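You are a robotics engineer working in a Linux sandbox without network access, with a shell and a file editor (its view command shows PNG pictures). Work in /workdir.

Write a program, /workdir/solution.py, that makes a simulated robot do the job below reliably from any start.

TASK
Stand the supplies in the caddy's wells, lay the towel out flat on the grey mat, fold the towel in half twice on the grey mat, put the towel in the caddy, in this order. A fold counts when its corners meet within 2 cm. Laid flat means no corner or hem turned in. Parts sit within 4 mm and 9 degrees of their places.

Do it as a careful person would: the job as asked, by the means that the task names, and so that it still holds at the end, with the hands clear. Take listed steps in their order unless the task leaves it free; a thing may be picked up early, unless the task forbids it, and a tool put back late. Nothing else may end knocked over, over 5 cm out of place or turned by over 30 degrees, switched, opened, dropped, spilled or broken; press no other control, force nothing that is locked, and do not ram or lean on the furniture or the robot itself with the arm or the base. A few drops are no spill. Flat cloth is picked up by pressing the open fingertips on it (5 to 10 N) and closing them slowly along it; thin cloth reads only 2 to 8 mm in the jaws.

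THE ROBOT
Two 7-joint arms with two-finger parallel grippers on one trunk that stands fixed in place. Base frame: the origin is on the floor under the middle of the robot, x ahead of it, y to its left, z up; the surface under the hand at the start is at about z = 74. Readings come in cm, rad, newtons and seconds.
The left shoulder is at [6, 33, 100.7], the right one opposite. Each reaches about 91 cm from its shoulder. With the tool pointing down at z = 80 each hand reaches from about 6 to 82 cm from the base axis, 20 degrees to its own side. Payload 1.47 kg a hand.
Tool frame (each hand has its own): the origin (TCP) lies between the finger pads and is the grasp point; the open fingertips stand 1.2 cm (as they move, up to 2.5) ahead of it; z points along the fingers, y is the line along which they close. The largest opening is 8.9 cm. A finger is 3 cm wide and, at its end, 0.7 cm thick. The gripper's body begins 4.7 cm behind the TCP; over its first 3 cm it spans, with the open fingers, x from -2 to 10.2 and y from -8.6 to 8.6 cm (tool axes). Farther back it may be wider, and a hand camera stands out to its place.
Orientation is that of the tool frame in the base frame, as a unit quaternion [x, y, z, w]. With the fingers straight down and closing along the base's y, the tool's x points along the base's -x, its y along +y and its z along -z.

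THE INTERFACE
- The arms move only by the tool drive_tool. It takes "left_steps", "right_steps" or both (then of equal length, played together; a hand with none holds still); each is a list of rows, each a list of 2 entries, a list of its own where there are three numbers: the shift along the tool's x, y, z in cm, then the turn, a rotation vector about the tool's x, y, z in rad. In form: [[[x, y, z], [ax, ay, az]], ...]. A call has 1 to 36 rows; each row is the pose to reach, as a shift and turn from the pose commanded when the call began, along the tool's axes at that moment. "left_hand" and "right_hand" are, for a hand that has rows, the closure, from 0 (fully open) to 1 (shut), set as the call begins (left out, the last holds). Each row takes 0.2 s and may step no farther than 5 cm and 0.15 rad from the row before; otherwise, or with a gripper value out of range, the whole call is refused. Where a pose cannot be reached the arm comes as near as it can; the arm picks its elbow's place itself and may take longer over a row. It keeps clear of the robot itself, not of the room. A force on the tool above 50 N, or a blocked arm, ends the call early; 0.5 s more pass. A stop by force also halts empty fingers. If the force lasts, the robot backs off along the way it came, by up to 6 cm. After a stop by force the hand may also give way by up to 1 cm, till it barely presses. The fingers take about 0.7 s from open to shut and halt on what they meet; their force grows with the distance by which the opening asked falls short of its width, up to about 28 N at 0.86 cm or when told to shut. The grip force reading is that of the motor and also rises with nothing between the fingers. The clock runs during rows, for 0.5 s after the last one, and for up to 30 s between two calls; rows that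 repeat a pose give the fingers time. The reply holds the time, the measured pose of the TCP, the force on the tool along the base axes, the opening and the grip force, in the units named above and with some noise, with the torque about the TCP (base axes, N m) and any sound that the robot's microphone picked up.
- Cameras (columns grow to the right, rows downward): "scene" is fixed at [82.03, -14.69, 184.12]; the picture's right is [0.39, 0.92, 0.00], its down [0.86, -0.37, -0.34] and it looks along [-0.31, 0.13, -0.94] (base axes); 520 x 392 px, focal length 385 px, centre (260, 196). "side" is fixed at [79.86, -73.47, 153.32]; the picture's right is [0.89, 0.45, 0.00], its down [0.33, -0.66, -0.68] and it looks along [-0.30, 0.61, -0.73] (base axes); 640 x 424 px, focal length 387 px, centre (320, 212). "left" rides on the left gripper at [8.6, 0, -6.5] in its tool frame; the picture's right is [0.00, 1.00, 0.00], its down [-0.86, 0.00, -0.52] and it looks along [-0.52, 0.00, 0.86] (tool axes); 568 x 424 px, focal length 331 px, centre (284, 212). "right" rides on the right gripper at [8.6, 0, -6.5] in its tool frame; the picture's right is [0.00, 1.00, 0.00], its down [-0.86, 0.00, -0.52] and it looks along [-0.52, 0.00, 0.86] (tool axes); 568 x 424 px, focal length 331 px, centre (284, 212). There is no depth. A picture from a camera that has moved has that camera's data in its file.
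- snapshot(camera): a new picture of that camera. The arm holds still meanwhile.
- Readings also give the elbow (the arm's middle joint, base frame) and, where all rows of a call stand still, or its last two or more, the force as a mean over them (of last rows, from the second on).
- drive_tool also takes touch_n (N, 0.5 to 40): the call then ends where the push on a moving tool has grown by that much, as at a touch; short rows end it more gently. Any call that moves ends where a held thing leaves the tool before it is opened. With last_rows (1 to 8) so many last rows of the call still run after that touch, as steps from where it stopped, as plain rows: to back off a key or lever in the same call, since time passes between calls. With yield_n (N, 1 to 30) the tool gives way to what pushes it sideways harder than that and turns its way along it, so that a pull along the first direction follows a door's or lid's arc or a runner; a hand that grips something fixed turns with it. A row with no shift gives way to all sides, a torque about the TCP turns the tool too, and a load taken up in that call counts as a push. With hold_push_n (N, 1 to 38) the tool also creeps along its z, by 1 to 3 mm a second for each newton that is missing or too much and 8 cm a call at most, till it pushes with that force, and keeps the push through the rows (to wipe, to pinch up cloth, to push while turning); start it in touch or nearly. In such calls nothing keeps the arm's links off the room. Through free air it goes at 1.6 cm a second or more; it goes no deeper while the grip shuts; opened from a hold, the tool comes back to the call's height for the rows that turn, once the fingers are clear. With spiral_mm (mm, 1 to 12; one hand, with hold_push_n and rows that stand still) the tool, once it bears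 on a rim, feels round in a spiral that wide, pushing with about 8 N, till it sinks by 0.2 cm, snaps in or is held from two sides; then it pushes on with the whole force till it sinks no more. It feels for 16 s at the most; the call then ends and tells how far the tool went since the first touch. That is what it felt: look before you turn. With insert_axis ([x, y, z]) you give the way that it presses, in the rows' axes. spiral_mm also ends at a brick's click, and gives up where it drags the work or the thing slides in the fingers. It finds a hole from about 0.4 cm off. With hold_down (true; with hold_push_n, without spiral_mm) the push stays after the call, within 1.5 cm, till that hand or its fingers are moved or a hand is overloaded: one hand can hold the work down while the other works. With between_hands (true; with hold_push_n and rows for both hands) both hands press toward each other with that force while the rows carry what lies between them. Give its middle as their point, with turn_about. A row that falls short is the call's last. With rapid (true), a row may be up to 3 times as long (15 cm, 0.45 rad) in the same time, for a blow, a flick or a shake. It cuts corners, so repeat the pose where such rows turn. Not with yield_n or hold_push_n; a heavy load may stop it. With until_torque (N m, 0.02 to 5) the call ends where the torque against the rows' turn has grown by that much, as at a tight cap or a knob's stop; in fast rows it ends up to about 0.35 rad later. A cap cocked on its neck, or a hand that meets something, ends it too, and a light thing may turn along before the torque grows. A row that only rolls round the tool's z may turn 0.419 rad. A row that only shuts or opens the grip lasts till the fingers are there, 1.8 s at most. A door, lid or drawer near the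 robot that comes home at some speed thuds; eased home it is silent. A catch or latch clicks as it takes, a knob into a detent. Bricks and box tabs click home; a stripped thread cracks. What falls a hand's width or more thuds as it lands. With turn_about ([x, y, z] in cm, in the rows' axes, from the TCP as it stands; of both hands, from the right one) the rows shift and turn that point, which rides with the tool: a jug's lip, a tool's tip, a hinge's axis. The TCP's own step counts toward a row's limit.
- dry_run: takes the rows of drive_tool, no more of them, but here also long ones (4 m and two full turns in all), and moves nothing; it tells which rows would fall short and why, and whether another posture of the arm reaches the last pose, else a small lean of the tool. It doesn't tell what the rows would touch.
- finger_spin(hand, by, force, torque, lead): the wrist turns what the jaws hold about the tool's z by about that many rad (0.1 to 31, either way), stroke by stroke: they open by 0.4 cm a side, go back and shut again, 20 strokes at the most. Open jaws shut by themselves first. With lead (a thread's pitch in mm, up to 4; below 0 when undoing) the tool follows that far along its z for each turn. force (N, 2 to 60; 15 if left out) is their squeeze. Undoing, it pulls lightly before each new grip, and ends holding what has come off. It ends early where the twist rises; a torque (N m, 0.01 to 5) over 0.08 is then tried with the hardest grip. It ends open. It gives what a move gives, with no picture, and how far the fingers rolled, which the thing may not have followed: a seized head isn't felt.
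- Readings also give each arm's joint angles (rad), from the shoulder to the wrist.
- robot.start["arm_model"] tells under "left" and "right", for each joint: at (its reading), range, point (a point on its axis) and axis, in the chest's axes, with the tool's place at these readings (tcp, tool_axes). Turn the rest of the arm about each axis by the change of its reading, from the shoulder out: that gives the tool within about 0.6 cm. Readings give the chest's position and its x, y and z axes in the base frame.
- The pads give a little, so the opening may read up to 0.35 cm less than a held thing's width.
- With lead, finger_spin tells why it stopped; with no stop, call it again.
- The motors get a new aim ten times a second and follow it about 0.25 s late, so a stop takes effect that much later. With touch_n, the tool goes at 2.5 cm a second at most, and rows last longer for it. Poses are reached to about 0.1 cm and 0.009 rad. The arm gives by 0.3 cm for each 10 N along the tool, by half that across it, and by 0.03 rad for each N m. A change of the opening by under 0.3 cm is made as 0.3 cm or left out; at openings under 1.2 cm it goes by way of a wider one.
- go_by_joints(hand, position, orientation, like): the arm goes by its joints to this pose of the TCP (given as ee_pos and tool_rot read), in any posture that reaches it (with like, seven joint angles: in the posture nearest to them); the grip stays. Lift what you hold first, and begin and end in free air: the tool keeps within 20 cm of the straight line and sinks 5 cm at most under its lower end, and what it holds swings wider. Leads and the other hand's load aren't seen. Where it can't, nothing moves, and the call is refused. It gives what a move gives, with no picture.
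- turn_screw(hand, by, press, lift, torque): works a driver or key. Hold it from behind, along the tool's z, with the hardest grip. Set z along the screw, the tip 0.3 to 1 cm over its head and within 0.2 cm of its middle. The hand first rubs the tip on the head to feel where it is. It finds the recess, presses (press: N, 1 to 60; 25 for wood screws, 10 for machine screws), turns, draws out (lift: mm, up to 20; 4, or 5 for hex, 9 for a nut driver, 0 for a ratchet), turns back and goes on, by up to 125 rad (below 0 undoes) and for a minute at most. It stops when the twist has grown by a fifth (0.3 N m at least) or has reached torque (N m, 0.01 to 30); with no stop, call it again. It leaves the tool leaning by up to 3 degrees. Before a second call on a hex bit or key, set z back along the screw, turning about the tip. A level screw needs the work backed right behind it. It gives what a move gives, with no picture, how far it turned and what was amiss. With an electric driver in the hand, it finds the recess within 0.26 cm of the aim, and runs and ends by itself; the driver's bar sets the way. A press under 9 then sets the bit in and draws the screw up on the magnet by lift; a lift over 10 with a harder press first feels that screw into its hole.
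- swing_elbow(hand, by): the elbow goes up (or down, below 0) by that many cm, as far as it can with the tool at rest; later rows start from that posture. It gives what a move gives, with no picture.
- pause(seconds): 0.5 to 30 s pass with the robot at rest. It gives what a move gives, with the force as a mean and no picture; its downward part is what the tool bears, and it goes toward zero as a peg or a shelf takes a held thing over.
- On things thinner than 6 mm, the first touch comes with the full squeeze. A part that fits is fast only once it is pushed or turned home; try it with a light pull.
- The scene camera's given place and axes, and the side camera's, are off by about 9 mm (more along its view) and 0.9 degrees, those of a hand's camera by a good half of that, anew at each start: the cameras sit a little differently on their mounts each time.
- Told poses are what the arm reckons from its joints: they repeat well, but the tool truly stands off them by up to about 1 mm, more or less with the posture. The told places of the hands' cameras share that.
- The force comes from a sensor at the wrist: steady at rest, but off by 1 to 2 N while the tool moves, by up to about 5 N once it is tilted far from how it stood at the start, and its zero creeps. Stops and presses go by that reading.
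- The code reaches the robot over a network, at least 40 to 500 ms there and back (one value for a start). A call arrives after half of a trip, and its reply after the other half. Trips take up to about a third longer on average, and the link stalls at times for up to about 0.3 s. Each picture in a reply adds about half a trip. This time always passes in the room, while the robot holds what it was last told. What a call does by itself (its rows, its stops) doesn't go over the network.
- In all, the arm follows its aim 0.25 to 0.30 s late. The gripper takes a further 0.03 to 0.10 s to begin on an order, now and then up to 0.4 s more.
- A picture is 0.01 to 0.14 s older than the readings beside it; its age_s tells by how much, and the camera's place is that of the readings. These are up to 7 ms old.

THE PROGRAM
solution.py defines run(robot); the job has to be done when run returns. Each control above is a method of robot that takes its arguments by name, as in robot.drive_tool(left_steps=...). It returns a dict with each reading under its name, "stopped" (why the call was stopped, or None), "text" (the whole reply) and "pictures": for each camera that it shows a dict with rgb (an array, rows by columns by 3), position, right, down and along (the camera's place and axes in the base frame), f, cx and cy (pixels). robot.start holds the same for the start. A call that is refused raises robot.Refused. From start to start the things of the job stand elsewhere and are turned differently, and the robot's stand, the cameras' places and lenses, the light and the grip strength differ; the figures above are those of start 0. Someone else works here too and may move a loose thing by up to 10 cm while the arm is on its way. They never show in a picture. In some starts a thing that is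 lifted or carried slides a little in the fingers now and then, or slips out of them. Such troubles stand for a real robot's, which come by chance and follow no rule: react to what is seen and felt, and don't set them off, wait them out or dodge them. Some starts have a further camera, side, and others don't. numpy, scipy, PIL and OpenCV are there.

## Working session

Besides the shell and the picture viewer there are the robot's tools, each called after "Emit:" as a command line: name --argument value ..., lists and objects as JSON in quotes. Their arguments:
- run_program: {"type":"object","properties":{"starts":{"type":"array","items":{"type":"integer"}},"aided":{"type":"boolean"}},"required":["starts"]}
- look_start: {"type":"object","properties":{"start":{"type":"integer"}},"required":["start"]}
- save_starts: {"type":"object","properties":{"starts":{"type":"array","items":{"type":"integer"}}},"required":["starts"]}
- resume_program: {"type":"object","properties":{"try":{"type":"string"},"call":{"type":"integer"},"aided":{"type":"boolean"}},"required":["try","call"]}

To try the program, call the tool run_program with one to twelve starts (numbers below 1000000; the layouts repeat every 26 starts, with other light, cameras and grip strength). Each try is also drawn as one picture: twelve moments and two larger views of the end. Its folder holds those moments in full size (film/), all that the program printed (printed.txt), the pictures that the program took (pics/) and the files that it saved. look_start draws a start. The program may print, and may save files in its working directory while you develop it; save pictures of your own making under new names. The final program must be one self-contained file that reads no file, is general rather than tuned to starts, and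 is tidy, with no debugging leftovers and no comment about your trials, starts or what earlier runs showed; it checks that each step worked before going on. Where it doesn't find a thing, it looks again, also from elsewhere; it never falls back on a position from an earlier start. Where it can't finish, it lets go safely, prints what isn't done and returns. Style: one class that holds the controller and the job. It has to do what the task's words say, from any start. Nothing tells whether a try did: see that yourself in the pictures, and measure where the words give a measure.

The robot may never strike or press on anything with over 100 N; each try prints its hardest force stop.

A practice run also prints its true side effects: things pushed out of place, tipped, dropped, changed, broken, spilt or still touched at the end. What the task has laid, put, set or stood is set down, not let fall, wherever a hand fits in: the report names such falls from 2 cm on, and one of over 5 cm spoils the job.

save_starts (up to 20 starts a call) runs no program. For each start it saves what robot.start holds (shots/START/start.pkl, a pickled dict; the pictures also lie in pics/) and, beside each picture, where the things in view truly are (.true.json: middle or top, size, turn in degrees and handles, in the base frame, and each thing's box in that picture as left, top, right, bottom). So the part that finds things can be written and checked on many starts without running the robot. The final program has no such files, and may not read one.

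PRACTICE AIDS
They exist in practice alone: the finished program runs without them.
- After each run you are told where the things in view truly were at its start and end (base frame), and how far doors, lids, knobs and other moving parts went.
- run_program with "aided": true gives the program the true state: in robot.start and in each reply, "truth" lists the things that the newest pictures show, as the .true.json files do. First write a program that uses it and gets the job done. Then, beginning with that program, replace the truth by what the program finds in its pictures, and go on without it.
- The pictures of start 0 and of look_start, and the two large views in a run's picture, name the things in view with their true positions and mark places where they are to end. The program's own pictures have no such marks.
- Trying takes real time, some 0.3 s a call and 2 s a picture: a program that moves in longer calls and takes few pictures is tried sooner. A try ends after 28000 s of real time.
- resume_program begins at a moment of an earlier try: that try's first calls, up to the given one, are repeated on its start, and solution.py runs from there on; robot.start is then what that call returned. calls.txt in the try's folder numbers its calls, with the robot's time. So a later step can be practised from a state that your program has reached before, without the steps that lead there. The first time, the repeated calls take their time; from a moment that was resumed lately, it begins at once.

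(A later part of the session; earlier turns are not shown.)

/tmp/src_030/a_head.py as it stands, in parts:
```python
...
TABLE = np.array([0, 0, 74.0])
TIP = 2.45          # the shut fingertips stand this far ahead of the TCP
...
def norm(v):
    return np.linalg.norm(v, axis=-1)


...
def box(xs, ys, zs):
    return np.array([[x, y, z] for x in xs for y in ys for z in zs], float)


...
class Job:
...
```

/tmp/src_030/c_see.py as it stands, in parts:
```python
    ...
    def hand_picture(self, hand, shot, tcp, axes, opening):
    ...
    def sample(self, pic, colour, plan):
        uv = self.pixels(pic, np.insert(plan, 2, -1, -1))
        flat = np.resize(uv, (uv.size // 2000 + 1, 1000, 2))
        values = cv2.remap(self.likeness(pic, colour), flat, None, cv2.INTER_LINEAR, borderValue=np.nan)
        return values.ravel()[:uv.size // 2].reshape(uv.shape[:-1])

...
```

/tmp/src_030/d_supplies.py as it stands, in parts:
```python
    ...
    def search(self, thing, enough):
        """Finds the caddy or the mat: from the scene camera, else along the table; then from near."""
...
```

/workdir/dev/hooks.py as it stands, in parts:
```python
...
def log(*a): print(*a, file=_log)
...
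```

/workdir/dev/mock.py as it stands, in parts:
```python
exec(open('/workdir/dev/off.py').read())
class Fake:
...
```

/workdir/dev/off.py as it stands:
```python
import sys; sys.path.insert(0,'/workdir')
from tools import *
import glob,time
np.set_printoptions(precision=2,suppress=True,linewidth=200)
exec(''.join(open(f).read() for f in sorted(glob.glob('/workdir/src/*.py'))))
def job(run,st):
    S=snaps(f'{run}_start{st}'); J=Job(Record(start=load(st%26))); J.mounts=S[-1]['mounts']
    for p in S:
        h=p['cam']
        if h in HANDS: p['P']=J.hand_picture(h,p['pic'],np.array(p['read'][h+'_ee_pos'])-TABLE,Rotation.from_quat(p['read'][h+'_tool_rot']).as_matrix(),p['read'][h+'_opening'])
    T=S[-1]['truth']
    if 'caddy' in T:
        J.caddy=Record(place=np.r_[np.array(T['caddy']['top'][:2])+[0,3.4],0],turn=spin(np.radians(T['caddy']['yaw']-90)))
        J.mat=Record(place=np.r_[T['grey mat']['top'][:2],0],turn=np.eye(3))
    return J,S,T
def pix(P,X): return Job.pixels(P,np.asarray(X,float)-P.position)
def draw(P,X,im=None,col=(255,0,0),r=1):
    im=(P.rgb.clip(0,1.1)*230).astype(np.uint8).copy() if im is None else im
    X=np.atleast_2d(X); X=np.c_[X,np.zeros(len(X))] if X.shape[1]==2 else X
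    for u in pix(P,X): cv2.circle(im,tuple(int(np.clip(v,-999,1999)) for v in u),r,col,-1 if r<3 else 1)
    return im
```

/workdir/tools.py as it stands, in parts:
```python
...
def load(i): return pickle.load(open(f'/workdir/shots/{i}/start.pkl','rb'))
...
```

```bash
cd /workdir && cat > dev/t21.py <<'E'
import sys,glob,pickle,re,numpy as np,cv2
np.set_printoptions(precision=1,suppress=True,linewidth=200)
ims=[]
for d in sorted(sum([glob.glob(f'runs/{r}_start*') for r in sys.argv[1:]],[])):
    L=open(d+'/log.txt').read().split('\n')
    for i,l in enumerate(L):
        if '>lies_in_bin' in l:
            n=[int(x.split()[1]) for x in L[:i] if 'SNAP' in x]
            get=lambda k: pickle.load(open(glob.glob(f'{d}/snap{k:03d}*')[0],'rb'))
            p=get(n[-1]); T=p['truth']; c=np.array(T['caddy']['top']); C=np.array(T['towel']['own_corners'])-[c[0],c[1],74]
            tags=[(k,get(k)) for k in n[-7:]]
            pre=[q for k,q in tags if 'take_stack' in q['tag'] and 'shows' not in q['tag']][-1]; hang=tags[-2][1]
            C0=np.array(pre['truth']['towel']['own_corners']); o=np.argsort(C0[:,2])
            H=np.array(hang['truth']['towel']['own_corners'])[o]; h=hang['cam']; H=H-np.array(hang['read'][h+'_ee_pos'])+[0,0,2.45]
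            R=np.linalg.norm(C[:,None,:2]-C[:,:2],axis=-1).max()
            print(d[5:].replace('_start',' '),n[-1],h[0],f'R{R:.1f}','bin',*C[o],'hang',*H)
            if R>2.05 or len(sys.argv)<2:
                im=cv2.imdecode(p['pic']['rgb'],1)[...,::-1].copy(); cv2.putText(im,f'{d[5:]} R{R:.1f}',(5,20),0,.7,(0,0,0),2); ims.append(im)
while len(ims)%3: ims.append(0*ims[0])
cv2.imwrite('v/a.png',np.vstack([np.hstack(ims[i:i+3]) for i in range(0,len(ims),3)]))
E
python3 dev/t21.py 028 030 032
```

```text
028 108 71 r R1.9 bin [ 8.9 -6.5  0.7] [ 9.3 -6.7  1.4] [10.7 -7.1  1.8] [ 9.9 -7.3  2.4] hang [ 0.6 -0.6 -0. ] [ 0.5 -0.9  1.1] [ 1.2 -1.2  1.7] [ 0.7 -0.7  3.1]
028 112 66 l R1.4 bin [ 8.4 -7.   0.7] [ 8.9 -6.7  1. ] [ 9.8 -6.9  1.4] [ 9.1 -6.4  3.1] hang [ 0.8 -0.7  0.7] [-0.  -0.2  0.6] [ 1.3 -1.1  1.8] [-0.3  0.7  4.8]
028 115 72 l R1.5 bin [ 8.6 -8.1  0.7] [ 9.  -7.7  1.2] [ 9.8 -7.2  1.5] [ 8.5 -7.1  2.6] hang [ 1.5 -1.8  0.6] [ 1.2 -1.1  1. ] [ 1.2 -1.1  2.3] [ 0.1 -0.2  4. ]
028 115 98 l R0.7 bin [ 9.7 -5.9  0.9] [ 9.6 -6.1  1.5] [ 9.4 -6.5  2.5] [ 9.4 -6.   3.1] hang [ 1.3 -1.   1.6] [ 1.1 -0.9  2.1] [ 0.8 -0.9  3. ] [ 0.3 -0.5  3.5]
028 116 79 r R2.1 bin [ 7.4 -7.4  1.2] [ 8.3 -7.7  1.4] [ 9.5 -7.5  1.8] [ 8.4 -7.7  3.2] hang [ 0.5 -0.8  0.8] [ 1.  -0.7  0.5] [ 1.6 -1.2  2.5] [ 0.1 -0.5  3.4]
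028 119 96 l R2.1 bin [ 7.5 -8.1  0.7] [ 9.2 -7.6  1.3] [ 9.4 -7.2  1.8] [ 9.1 -7.5  3.1] hang [ 1.2 -1.   0.5] [ 1.4 -1.2  2.2] [ 1.1 -0.8  2.8] [ 0.3 -0.7  4.1]
028 120 72 l R1.5 bin [ 8.6 -7.2  0.8] [ 9.1 -6.8  1.1] [10.1 -7.1  1.5] [ 9.3 -6.8  2.6] hang [ 0.6 -0.9  1. ] [ 0.7 -0.5  0.8] [ 1.4 -1.2  2.4] [0.2 0.  4.3]
028 120 102 l R1.1 bin [ 8.6 -7.5  0.7] [ 8.4 -8.   1.2] [ 9.5 -7.8  1.5] [ 8.5 -7.8  2.4] hang [ 0.5 -0.8  1.2] [ 1.  -0.7  1.1] [ 1.4 -1.   2.7] [0.1 0.2 4.3]
028 122 74 l R0.7 bin [ 9.3 -6.9  0.7] [ 9.6 -7.1  1.9] [ 9.7 -6.4  2.5] [ 9.5 -7.   3.4] hang [ 1.3 -1.2  0.5] [ 1.2 -1.   2.2] [ 0.7 -0.4  2.7] [ 0.5 -1.   3. ]
028 122 101 l R0.6 bin [ 9.2 -6.9  1.4] [ 9.2 -6.8  2. ] [ 9.3 -7.   2.8] [ 9.3 -6.4  3.4] hang [ 1.  -1.2  1.1] [ 1.  -1.1  1.8] [ 0.9 -0.8  3.8] [ 0.2 -0.5  3.7]
028 127 64 r R2.0 bin [ 8.3 -8.4  1.8] [ 9.1 -7.2  2. ] [10.2 -7.7  3. ] [ 9.3 -7.7  4.4] hang [ 0.7 -1.1  1.4] [ 1.1 -1.1  1.1] [ 1.6 -1.5  2.7] [ 0.4 -0.7  3.5]
028 127 88 l R15.1 bin [2.5 6.  0.6] [10.5 -5.7  1.5] [11.2 -6.4  1.8] [10.6 -6.5  3. ] hang [  7.5   3.9 -21.7] [ 1.5 -1.   1. ] [ 1.8 -1.4  1.4] [ 0.8 -1.2  2.7]
028 128 66 l R2.0 bin [ 8.3 -8.1  0.7] [ 9.5 -8.   1.9] [10.3 -8.4  2.3] [ 9.2 -7.6  3.7] hang [ 1.  -1.5  0.5] [ 1.2 -1.2  1.7] [ 0.9 -1.4  3.1] [-0.3  0.8  4.9]
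028 128 103 l R1.2 bin [ 8.8 -6.1  0.7] [ 8.9 -6.7  1.1] [ 9.8 -6.7  2. ] [ 8.8 -6.2  3.5] hang [ 0.5 -0.5  0.3] [ 1.  -0.8  0.7] [ 1.  -1.   1.7] [-0.6  0.8  5. ]
028 143 77 l R2.5 bin [ 7.9 -7.7  1. ] [ 9.4 -7.3  2.8] [10.4 -7.7  3.9] [ 9.3 -8.3  4.3] hang [ 1.3 -1.1  0.7] [ 1.  -0.7  2. ] [ 1.2 -1.3  2.6] [ 0.5 -0.9  2. ]
030 131 69 l R3.2 bin [ 7.1 -8.5  1.1] [ 9.6 -7.8  2.1] [10.2 -7.6  2.2] [ 9.9 -7.8  3.6] hang [ 1.4 -1.   0.3] [ 1.6 -1.4  1.4] [ 1.5 -1.1  2.3] [ 0.7 -1.   3.4]
030 131 105 l R1.2 bin [ 9.5 -6.5  0.7] [10.2 -6.6  1.1] [10.2 -6.6  1.7] [ 9.2 -7.3  2.3] hang [ 1.1 -0.9  0.2] [ 1.2 -1.1  1.6] [ 1.1 -0.8  2.5] [ 0.6 -0.9  3. ]
030 134 74 r R1.9 bin [ 8.7 -8.2  0.7] [10.2 -8.1  0.9] [10.3 -8.3  1.6] [ 8.7 -9.2  1.5] hang [ 1.4 -1.4  0.1] [ 1.6 -2.2  1.1] [ 2.1 -2.   2.2] [ 0.9 -1.6  2.1]
030 136 70 l R1.0 bin [ 9.7 -7.3  0.7] [ 9.7 -7.   1.3] [10.6 -7.5  1.8] [ 9.7 -7.3  2.5] hang [ 1.5 -1.4  0.6] [ 0.8 -0.9  2.2] [ 1.4 -1.1  2.6] [ 0.2 -0.6  4.2]
030 136 100 l R1.5 bin [ 8.9 -6.6  1. ] [ 9.6 -6.7  1.6] [10.1 -7.5  2.3] [ 9.1 -7.1  3.1] hang [ 0.9 -0.8  1.1] [ 1.2 -1.2  1.6] [ 1.3 -1.1  3.4] [-0.3  0.5  5. ]
030 142 73 r R0.8 bin [ 9.9 -6.7  0.7] [10.3 -6.8  1.2] [10.6 -7.   1.8] [ 9.8 -7.1  2.8] hang [ 0.7 -1.1  1.4] [ 1.2 -1.   1.5] [ 1.3 -1.   3.7] [0.  0.1 4.5]
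030 142 99 r R1.0 bin [10.1 -8.   0.7] [10.3 -7.7  1.2] [10.1 -7.1  1.9] [ 9.4 -7.3  3.2] hang [ 1.5 -1.5  0.1] [ 1.1 -1.3  2. ] [ 0.8 -0.9  2.8] [ 0.2 -0.3  4. ]
030 144 86 r R1.3 bin [ 8.2 -7.7  1. ] [ 9.  -7.2  1.2] [ 9.5 -7.9  1.5] [ 9.  -7.6  2.8] hang [ 1.1 -1.5  1.5] [ 1.1 -1.1  1.2] [ 1.7 -1.3  2.5] [ 0.4 -0.9  4. ]
030 147 82 l R0.8 bin [ 8.6 -6.8  0.7] [ 9.1 -7.2  1.2] [ 8.7 -6.6  1.8] [ 8.3 -7.1  2.1] hang [ 0.7 -0.7  0. ] [ 1.1 -0.8  1.4] [ 0.1 -0.   1.5] [-0.  -0.1  2.4]
030 150 73 r R1.9 bin [ 8.5 -7.4  0.8] [10.1 -8.5  1.9] [10.2 -7.8  2.8] [ 8.9 -9.   3.1] hang [ 1.1 -1.1  0. ] [ 2.  -1.8  1.6] [ 1.6 -1.4  2.5] [ 0.9 -1.6  1.7]
030 154 62 l R1.0 bin [ 9.8 -6.4  1.3] [ 9.9 -6.7  1.9] [10.2 -6.8  2.4] [ 9.2 -7.   3.6] hang [ 1.1 -1.3  0.7] [ 1.4 -1.3  1.2] [ 1.4 -1.1  2.7] [ 0.3 -0.7  3.8]
030 154 89 l R2.5 bin [ 7.4 -6.8  0.7] [ 8.7 -7.1  1.2] [ 9.9 -6.6  2.6] [ 9.  -6.5  3.4] hang [ 0.5 -0.3  0.8] [ 1.1 -0.9  1.2] [ 1.1 -0.8  3.7] [ 0.2 -0.4  3.5]
030 169 63 l R1.0 bin [ 8.6 -6.5  0.7] [ 9.1 -6.9  1.2] [ 9.6 -6.5  2. ] [ 9.  -6.4  2.6] hang [ 0.9 -0.6  0.6] [ 1.1 -0.9  1.4] [ 1.2 -0.9  3.3] [ 0.5 -0.1  4.2]
030 169 96 l R1.2 bin [ 9.1 -6.5  0.7] [10.1 -6.3  1.4] [10.2 -7.   2. ] [ 9.7 -6.7  2.7] hang [ 0.6 -0.7  0.4] [ 0.8 -0.7  0.9] [ 1.3 -1.   2.9] [ 0.3 -0.4  3.8]
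030 176 95 r R1.4 bin [ 7.9 -7.6  0.7] [ 7.5 -8.8  1. ] [ 8.4 -8.7  2. ] [ 8.3 -7.6  3. ] hang [ 1.  -0.6  1.3] [ 1.4 -1.1  2. ] [ 1.2 -1.7  2.7] [-0.1 -0.4  4.3]
032 155 54 r R2.2 bin [ 9.1 -6.5  0.7] [ 8.8 -8.2  0.7] [ 9.  -8.7  1.8] [ 8.9 -7.6  3.3] hang [ 0.9 -0.7  0.5] [ 1.2 -1.5  1.6] [ 1.2 -1.6  3.3] [ 0.3 -0.6  4.1]
032 20 40 r R2.6 bin [ 7.7 -8.1  0.7] [ 9.6 -8.2  1.8] [10.3 -8.   1.7] [10.  -7.6  4. ] hang [ 1.4 -1.3  0. ] [ 1.7 -1.9  1.4] [ 1.7 -1.6  2.9] [ 1.2 -0.8  4.3]
032 46 39 r R3.4 bin [ 8.8 -7.5  0.7] [ 9.9 -7.6  0.9] [ 9.2 -7.3  2. ] [ 6.6 -8.4  1.5] hang [ 1.1 -1.5  0.5] [ 1.8 -1.7  1.8] [ 0.7 -0.4  3.9] [-0.5  0.   1. ]
032 72 33 r R1.8 bin [ 7.7 -8.7  0.7] [ 8.5 -8.7  0.8] [ 9.5 -8.5  1. ] [ 8.4 -8.5  2.5] hang [ 1.1 -1.4  1. ] [ 1.6 -1.6  1.3] [ 1.7 -1.7  2.2] [ 0.5 -0.8  3.8]
```

View /workdir/v/a.png

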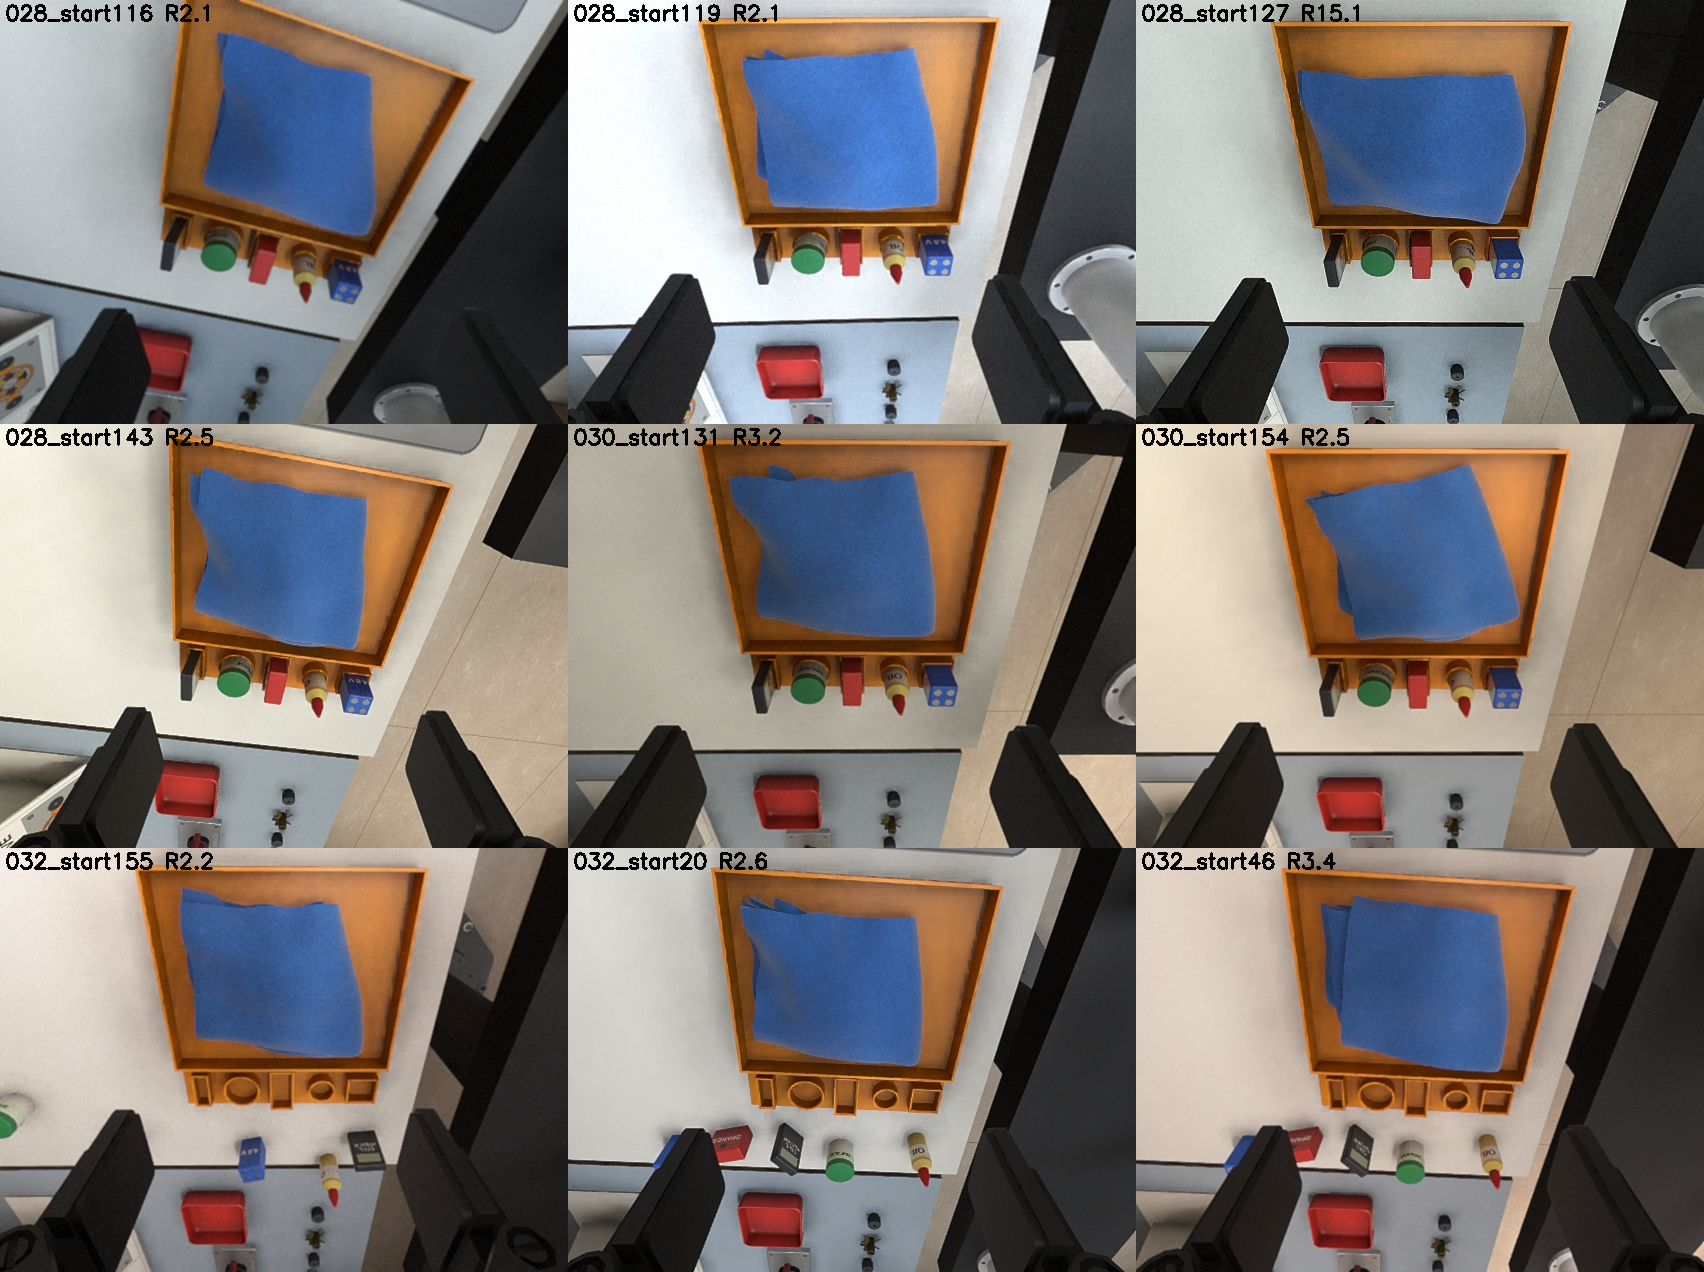

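```bash
cd /workdir && for r in 028_start127 030_start131 030_start134 030_start147 032_start20; do echo $r; awk '/>take_stack/{c=1} /<stow/{c=0; print ""} c' runs/$r/log.txt | grep -oE "o=[^ ]*|^$|<take_stack" | sed 's/o=None>//' | tr '\n' ' '; echo; done; for r in runs/032_start46 runs/032_start20 runs/032_start72 runs/032_start155 runs/030_start150 runs/030_start176; do echo $r; python3 - $r <<'E'
import re,sys
L=re.sub(r'\n (?=\[)',' ',open(sys.argv[1]+'/log.txt').read())
for l in L.split('\n'):
    if '<folded' in l and 'sides' in l:
        s=re.search(r'sides=(\[.*?\])',l).group(1)
        if float(s[1:].split()[0])<30: print('  ',s,re.search(r'local=(\[\[.*?\]\])',l).group(1))
E
done
```

```text
028_start127
o=8.90>8.88 8.88 8.93 o=7.50>7.6 o=6>6.0 o=4>4.0 o=0>1.15 1.15 <take_stack 1.0 1.0 o=2.50>2.48 o=3.70>3.72 o=4.80>4.8 4.8 4.8 o=8.90>8.83 o=8.90>8.88 8.88 8.88 o=7.50>7.51 o=6>6.0 o=4>3.92 o=0>1.15 1.12 <take_stack 1.08 1.08 o=2.50>2.48 o=3.70>3.67 o=4.80>4.75 4.75 o=8.90>8.88 
030_start131
o=8.90>8.87 8.87 8.93 o=7.50>7.6 o=6>5.8 o=4>4.0 o=0>1.13 1.13 <take_stack 0.96 0.96 o=2.50>2.49 o=3.70>3.68 o=4.80>4.76 4.76 o=8.90>8.87 o=8.90>8.87 8.87 8.87 o=7.50>7.51 o=6>5.97 o=4>4.03 o=0>0.99 0.99 <take_stack 0.87 0.87 o=2.50>2.49 o=3.70>3.68 o=4.80>4.81 4.81 o=8.90>8.87 
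030_start134
o=8.90>8.89 8.89 8.89 o=7.50>7.53 o=6>5.98 o=4>3.95 o=0>1.47 1.47 <take_stack 1.36 1.36 o=2.50>2.52 o=3.70>3.71 o=4.80>4.79 4.79 o=8.90>8.89 
030_start147
o=8.90>8.89 8.89 8.89 o=8.90>8.89 8.89 8.89 o=7.50>7.46 o=6>6.05 o=4>3.99 o=0>0.73 0.73 <take_stack 0.59 0.59 o=2.50>2.52 o=3.70>3.71 o=4.80>4.79 4.79 o=8.90>8.86 
032_start20
o=8.90>8.87 8.87 8.87 o=7.50>7.64 o=6>6.08 o=4>4.08 o=0>1.31 1.27 <take_stack 1.16 1.16 o=2.50>2.49 o=3.70>3.69 o=4.80>4.81 4.77 o=8.90>8.87 
runs/032_start46
   [19.46 16.39 20.85 16.1 ] [[-10.15  21.43] [-12.1    2.07] [  4.11  -0.34] [  5.93  20.43]]
   [19.68 16.13 21.92 15.67] [[ -9.72  21.04] [-11.82   1.47] [  4.01  -1.6 ] [  5.93  20.23]]
   [19.76 16.21 22.07 15.69] [[-10.58  18.48] [-12.15  -1.21] [  3.85  -3.79] [  5.11  18.24]]
runs/032_start20
   [19.87 16.12 20.47 16.85] [[-8.66 20.64] [-9.15  0.78] [ 6.94 -0.23] [ 8.18 20.2 ]]
   [19.46 15.96 20.54 16.58] [[-8.62 17.15] [-9.13 -2.3 ] [ 6.81 -3.08] [ 7.96 17.43]]
runs/032_start72
   [19.81 15.88 20.55 16.01] [[-6.88 21.18] [-7.74  1.39] [ 8.09  0.12] [ 9.12 20.64]]
   [19.38 15.82 20.59 15.96] [[-7.16 17.66] [-7.82 -1.7 ] [ 7.97 -2.62] [ 8.79 17.95]]
runs/032_start155
   [19.39 15.79 20.25 16.06] [[-19.53  23.94] [-20.27   4.56] [ -4.52   3.4 ] [ -3.48  23.62]]
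   [19.61 15.73 20.79 15.85] [[-19.83  21.1 ] [-20.41   1.5 ] [ -4.73   0.32] [ -3.98  21.1 ]]
   [19.71 15.68 20.83 15.68] [[-20.04  18.29] [-20.39  -1.42] [ -4.74  -2.33] [ -4.37  18.5 ]]
runs/030_start150
   [19.62 16.02 20.64 16.54] [[-9.33 21.04] [-8.94  1.42] [ 7.06  0.87] [ 7.21 21.5 ]]
   [19.84 15.97 20.49 15.74] [[-8.47 18.3 ] [-8.68 -1.54] [ 7.28 -1.95] [ 7.26 18.54]]
runs/030_start176
   [20.5  15.94 20.82 16.06] [[-8.47 21.2 ] [-8.78  0.7 ] [ 7.13 -0.27] [ 7.58 20.54]]
   [19.49 15.99 20.57 16.35] [[-8.7  17.07] [-8.93 -2.42] [ 7.04 -3.33] [ 7.65 17.23]]
```

```bash
cd /workdir && cat dev/mkres.py dev/res_sl.py; cat sh2.py | head -30
```

```text
import sys,re,pickle,glob,os; sys.path.insert(0,'/workdir')
import numpy as np
run,body=sys.argv[1],sys.argv[2]
p=pickle.load(open(sorted(glob.glob(f'runs/{run}/snap*.pkl'))[-1],'rb'))
mounts={h:[np.array(x).tolist() for x in v] for h,v in p['mounts'].items()}
src=''.join(open(f).read() for f in sorted(glob.glob('src/*.py')))+open('dev/hooks.py').read()+open('dev/tell.py').read()+f'''
def restore(robot):
    j=Dev(robot); j.mounts={{h:tuple(map(np.array,v)) for h,v in {mounts!r}.items()}}
    j.robot.snapshot(camera='scene'); T=j.truth
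    j.caddy=Record(place=np.r_[np.array(T['caddy']['top'][:2])+[0,3.4],0],turn=spin(np.radians(T['caddy']['yaw']-90)))
    j.search=lambda *a: Record(place=np.r_[T['grey mat']['top'][:2],0],turn=np.eye(3)); j.find_mat(); j.parked={{h for h in HANDS if j.pose(h)[0]<27 and j.pose(h)[2]>33}}
    tell(j); return j
'''+open(f'dev/{body}.py').read()
open('solution.py','w').write(src); compile(src,'s','exec')
def run(robot):
    j=restore(robot); bed=j.bed.copy()
    j.parked={'left'} if j.pose('left')[1]>40 else set()
    for d in ((0,0),(4,2),(0,0),(0,-3),(2,3),(0,0),None):
        s=j.measure(j.survey(j.on_mat(*j.bed)))
        e=s.local[0]-s.local[1]+s.local[3]-s.local[2]
        print('flat',j.is_flat(s),(s.local.mean(0)-j.bed).round(1),'yaw%.1f'%np.degrees(np.arctan2(e[0],e[1])),s.sides.round(1),s.bows.round(1),s.angles.round(),'a%.0f'%s.area,C4(j)[:,2].round(1),j.now['t'],j.notes)
        if d is None: break
        j.bed=bed+d; j.slide_to_bed(s)
import sys
from tools import *
# usage: sh2.py RUN start:i,j,k start:i,j  [scale] [cols]
run=sys.argv[1]; ims=[]; lab=[]; rest=[a for a in sys.argv[2:] if ':' not in a]
for a in sys.argv[2:]:
    if ':' in a:
        st,idx=a.split(':'); S=snaps(f'{run}_start{st}')
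        for t in idx.split(','):
            if t.lstrip('-').isdigit(): P=[(int(t)%len(S))]
            elif '..' in t: P=range(int(t.split('..')[0]),min(len(S),int(t.split('..')[1])+1))
            else:
                P=[i for i,p in enumerate(S) if t.split('#')[0] in p['tag']]
                if '#' in t: P=P[int(t.split('#')[1]):][:1]
            for i in P:
                im=marked(S[i]); ims.append(im[:,20:588] if im.shape[1]==640 else im); lab.append(f'{st}/{i}')
sheet(ims,int(rest[1]) if len(rest)>1 else 4,'v/a.png',float(rest[0]) if rest else .6,lab)
```

```bash
cd /workdir && python3 sh2.py 028 127:84..87 127:60..63 0.75 4; grep -E "SNAP (8[4-7]|6[0-3]) " runs/028_start127/log.txt | cut -c1-170; awk '/SNAP 84 /{c=1} /SNAP 87 /{c=0} c' runs/028_start127/log.txt | grep -E "drive|shows" | cut -c1-130
```

```text
  SNAP 60 left stow/look_at_caddy wall=1172 [15.4 20.   1.5 15.2 19.   2.  15.1 19.7  0.3 14.9 20.1  0.9] 0.26
   SNAP 61 right stow/take_stack wall=1181 [15.4 20.   1.5 15.2 19.   2.  15.1 19.7  0.3 14.9 20.1  0.9] 0.26
    SNAP 62 right take_stack/shows_cloth wall=1219 [12.1 17.2  9.4 11.4 16.1 10.9 12.1 16.3  8.1 11.9 16.8  7.8] 0.18
  SNAP 63 right stow_towel/stow wall=1245 [-15.7  39.4  33.6 -16.9  40.2  34.4 -16.6  39.8  32.3 -16.2  39.8  32. ] 0.12
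  SNAP 84 left stow/look_at_caddy wall=2112 [14.7 21.7  2.  14.7 23.1  1.3 14.5 22.6  0.8 14.8 21.9  0.3] 0.27
   SNAP 85 left stow/take_stack wall=2120 [14.7 21.7  2.  14.7 23.1  1.3 14.5 22.6  0.8 14.8 21.9  0.3] 0.27
    SNAP 86 left take_stack/shows_cloth wall=2185 [11.4 19.6  9.5 11.3 20.3  8.2 11.  20.   7.8 11.8 20.1  7.4] 0.21
  SNAP 87 left stow_towel/stow wall=2220 [-16.6  39.6  33.7 -15.6  39.4  32.4 -15.9  39.8  32.   -9.9  44.7   9.3] 0.13
    drive l n=21 t=837 o=8.90>8.88 [67.34 -6.95  7.07  3.9   0.11 -0.07] F [-0.4 -0.2  0.2] q [ 0.5  1.   0.2  0.9 -0.2  1.1  1.4]
   drive l n=3 t=841 o=None>8.88 [67.28 -8.15 -0.26  3.9   0.1  -0.08] F [-0.6 -0.3  0.6] q [ 0.5  1.1  0.2  0.9 -0.2  1.   1.4] t
   drive l n=3 t=842 o=None>8.88 [67.28 -8.15 -0.65  3.9   0.1  -0.08] F [-1.4  0.4  2.9] q [ 0.5  1.2  0.2  0.9 -0.2  1.   1.4] h
   drive l n=2 t=844 o=7.50>7.51 [67.31 -8.15 -0.25  3.89  0.1  -0.07] F [-2.   1.1  4.8] q [ 0.5  1.2  0.2  0.9 -0.2  1.   1.4] h
   drive l n=2 t=845 o=6>6.0 [67.29 -8.06  0.02  3.89  0.1  -0.07] F [-1.1  1.6  5. ] q [ 0.5  1.2  0.2  0.9 -0.2  1.   1.4] hold_
   drive l n=2 t=847 o=4>3.92 [67.23 -8.03  0.24  3.89  0.1  -0.07] F [-1.3  1.2  4.4] q [ 0.5  1.1  0.2  0.9 -0.2  1.   1.4] hold
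   drive l n=2 t=849 o=0>1.15 [67.29 -8.22  0.28  3.89  0.1  -0.08] F [ 1.  -1.   4.6] q [ 0.5  1.1  0.2  0.9 -0.2  1.   1.4] hold
   drive l n=5 t=850 o=None>1.12 [ 64.35 -10.68   6.78   3.9    0.1   -0.07] F [-0.6  0.2  0.2] q [ 0.5  1.   0.2  0.9 -0.2  1.1  
  >shows_cloth left [[67.71 -7.21]
    SNAP 86 left take_stack/shows_cloth wall=2185 [11.4 19.6  9.5 11.3 20.3  8.2 11.  20.   7.8 11.8 20.1  7.4] 0.21
  <shows_cloth False
  drive l n=27 t=857 o=None>1.08 [36.81 11.57 31.03  2.37 -0.   -0.  ] F [-0.3 -0.3 -0.2] q [ 0.4 -0.4  0.2  2.1  0.1  1.4 -0.2] 
```

View /workdir/v/a.png

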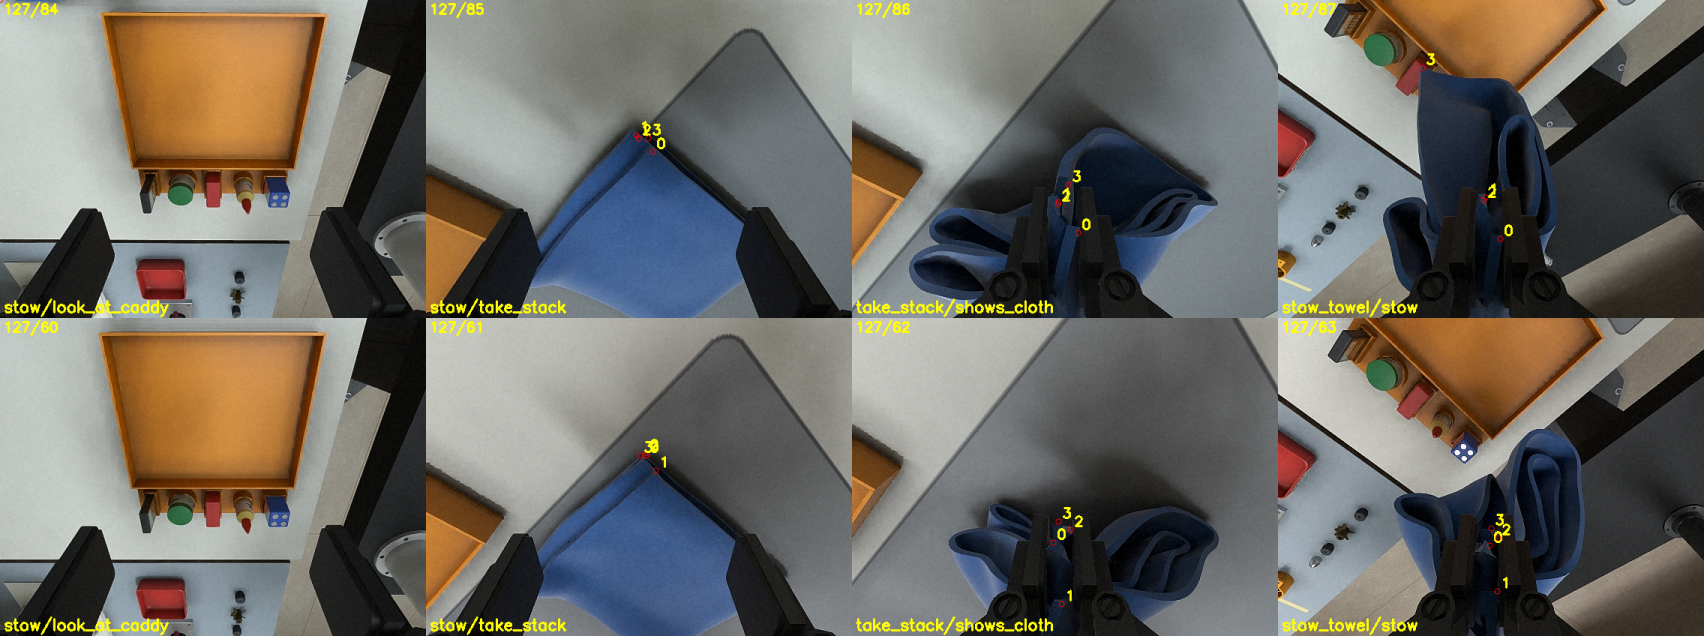

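```bash
cd /workdir && cat > dev/t22.py <<'E'
exec(open('/workdir/dev/off.py').read())
import pickle
ims=[];im2=[]
for d in sorted(sum([glob.glob(f'runs/{r}_start*') for r in sys.argv[1:]],[])):
    for l in open(d+'/log.txt'):
        if 'SNAP' in l and ('shows_cloth' in l or 'stow_towel/stow' in l):
            k=int(l.split()[1]); p=pickle.load(open(glob.glob(f'{d}/snap{k:03d}*')[0],'rb')); h=p['cam']
            rgb=p['pic']['rgb']=cv2.imdecode(p['pic']['rgb'],1)
            J=Job(Record(start={})); J.mounts=p['mounts']; tcp=np.array(p['read'][h+'_ee_pos'])-TABLE; ax=Rotation.from_quat(p['read'][h+'_tool_rot']).as_matrix()
            P=J.hand_picture(h,p['pic'],tcp,ax,p['read'][h+'_opening'])
            out=[]
            for x in (2.2,3,4):
                X=tcp+box((x,),np.linspace(-.6,.6,7),(TIP,))@ax.T-P.position
                out.append(np.nan_to_num(J.sample(P,'blue',X[:,:2]/-X[:,2:])).mean())
            hang='stow_towel' in l
            print('' if hang else '\n'+d[5:],np.array(out).round(1),end='')
            im=rgb[:,84:484,::-1].copy(); cv2.putText(im,d[5:].replace('_start',' '),(5,30),0,1,(0,255,255),2); (im2 if hang else ims).append(cv2.resize(im,None,fx=.45,fy=.45))
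for I,n in ((ims,'a'),(im2,'b')):
    while len(I)%9: I.append(0*I[0])
    cv2.imwrite(f'v/{n}.png',np.vstack([np.hstack(I[i:i+9]) for i in range(0,len(I),9)]))
E
python3 dev/t22.py 028 030 032
```

```text
028_start108 [0. 0. 0.] [1.  1.  0.7]
028_start112 [0. 0. 0.] [0.5 0.6 0.6]
028_start115 [0. 0. 0.] [0.9 0.6 0. ]
028_start115 [0. 0. 0.] [0.7 0.7 0. ]
028_start116 [0. 0. 0.] [0.2 0.3 0.4]
028_start119 [0. 0. 0.] [0. 0. 0.]
028_start120 [0. 0. 0.] [0.9 0.7 0.1]
028_start120 [0. 0. 0.] [0.3 0.  0. ]
028_start122 [0. 0. 0.] [0.8 0.1 0. ]
028_start122 [0. 0. 0.] [0.6 0.1 0. ]
028_start127 [0. 0. 0.] [0.9 0.6 0. ]
028_start127 [0.5 0.4 0. ] [0.8 0.7 0.8]
028_start128 [0. 0. 0.] [0.8 0.5 0. ]
028_start128 [0. 0. 0.] [0.1 0.5 0. ]
028_start143 [0. 0. 0.] [0.7 0.6 0.1]
030_start131 [0. 0. 0.] [0.9 0.6 0. ]
030_start131 [0. 0. 0.] [0.4 0.  0. ]
030_start134 [0. 0. 0.] [0.  0.  0.1]
030_start136 [0. 0. 0.] [0.9 0.6 0. ]
030_start136 [0. 0. 0.] [0.9 0.8 0.4]
030_start142 [0. 0. 0.] [0.7 0.4 0. ]
030_start142 [0. 0. 0.] [0.8 0.8 0.1]
030_start144 [0. 0. 0.] [0. 0. 0.]
030_start147 [0. 0. 0.] [0.  0.1 0. ]
030_start150 [0. 0. 0.] [0.7 0.6 0.7]
030_start154 [0. 0. 0.] [0.9 0.7 0. ]
030_start154 [0. 0. 0.] [1.  1.  0.7]
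030_start169 [0. 0. 0.] [0.9 0.4 0.4]
030_start169 [0. 0. 0.] [1. 1. 1.]
030_start176 [0. 0. 0.] [0.8 1.  0.8]
032_start155 [0. 0. 0.] [0.7 0.9 0.8]
032_start20 [0. 0. 0.] [0.5 0.  0. ]
032_start46 [0. 0. 0.] [0.6 0.6 0.3]
032_start72 [0. 0. 0.] [0.9 0.4 0. ]
```

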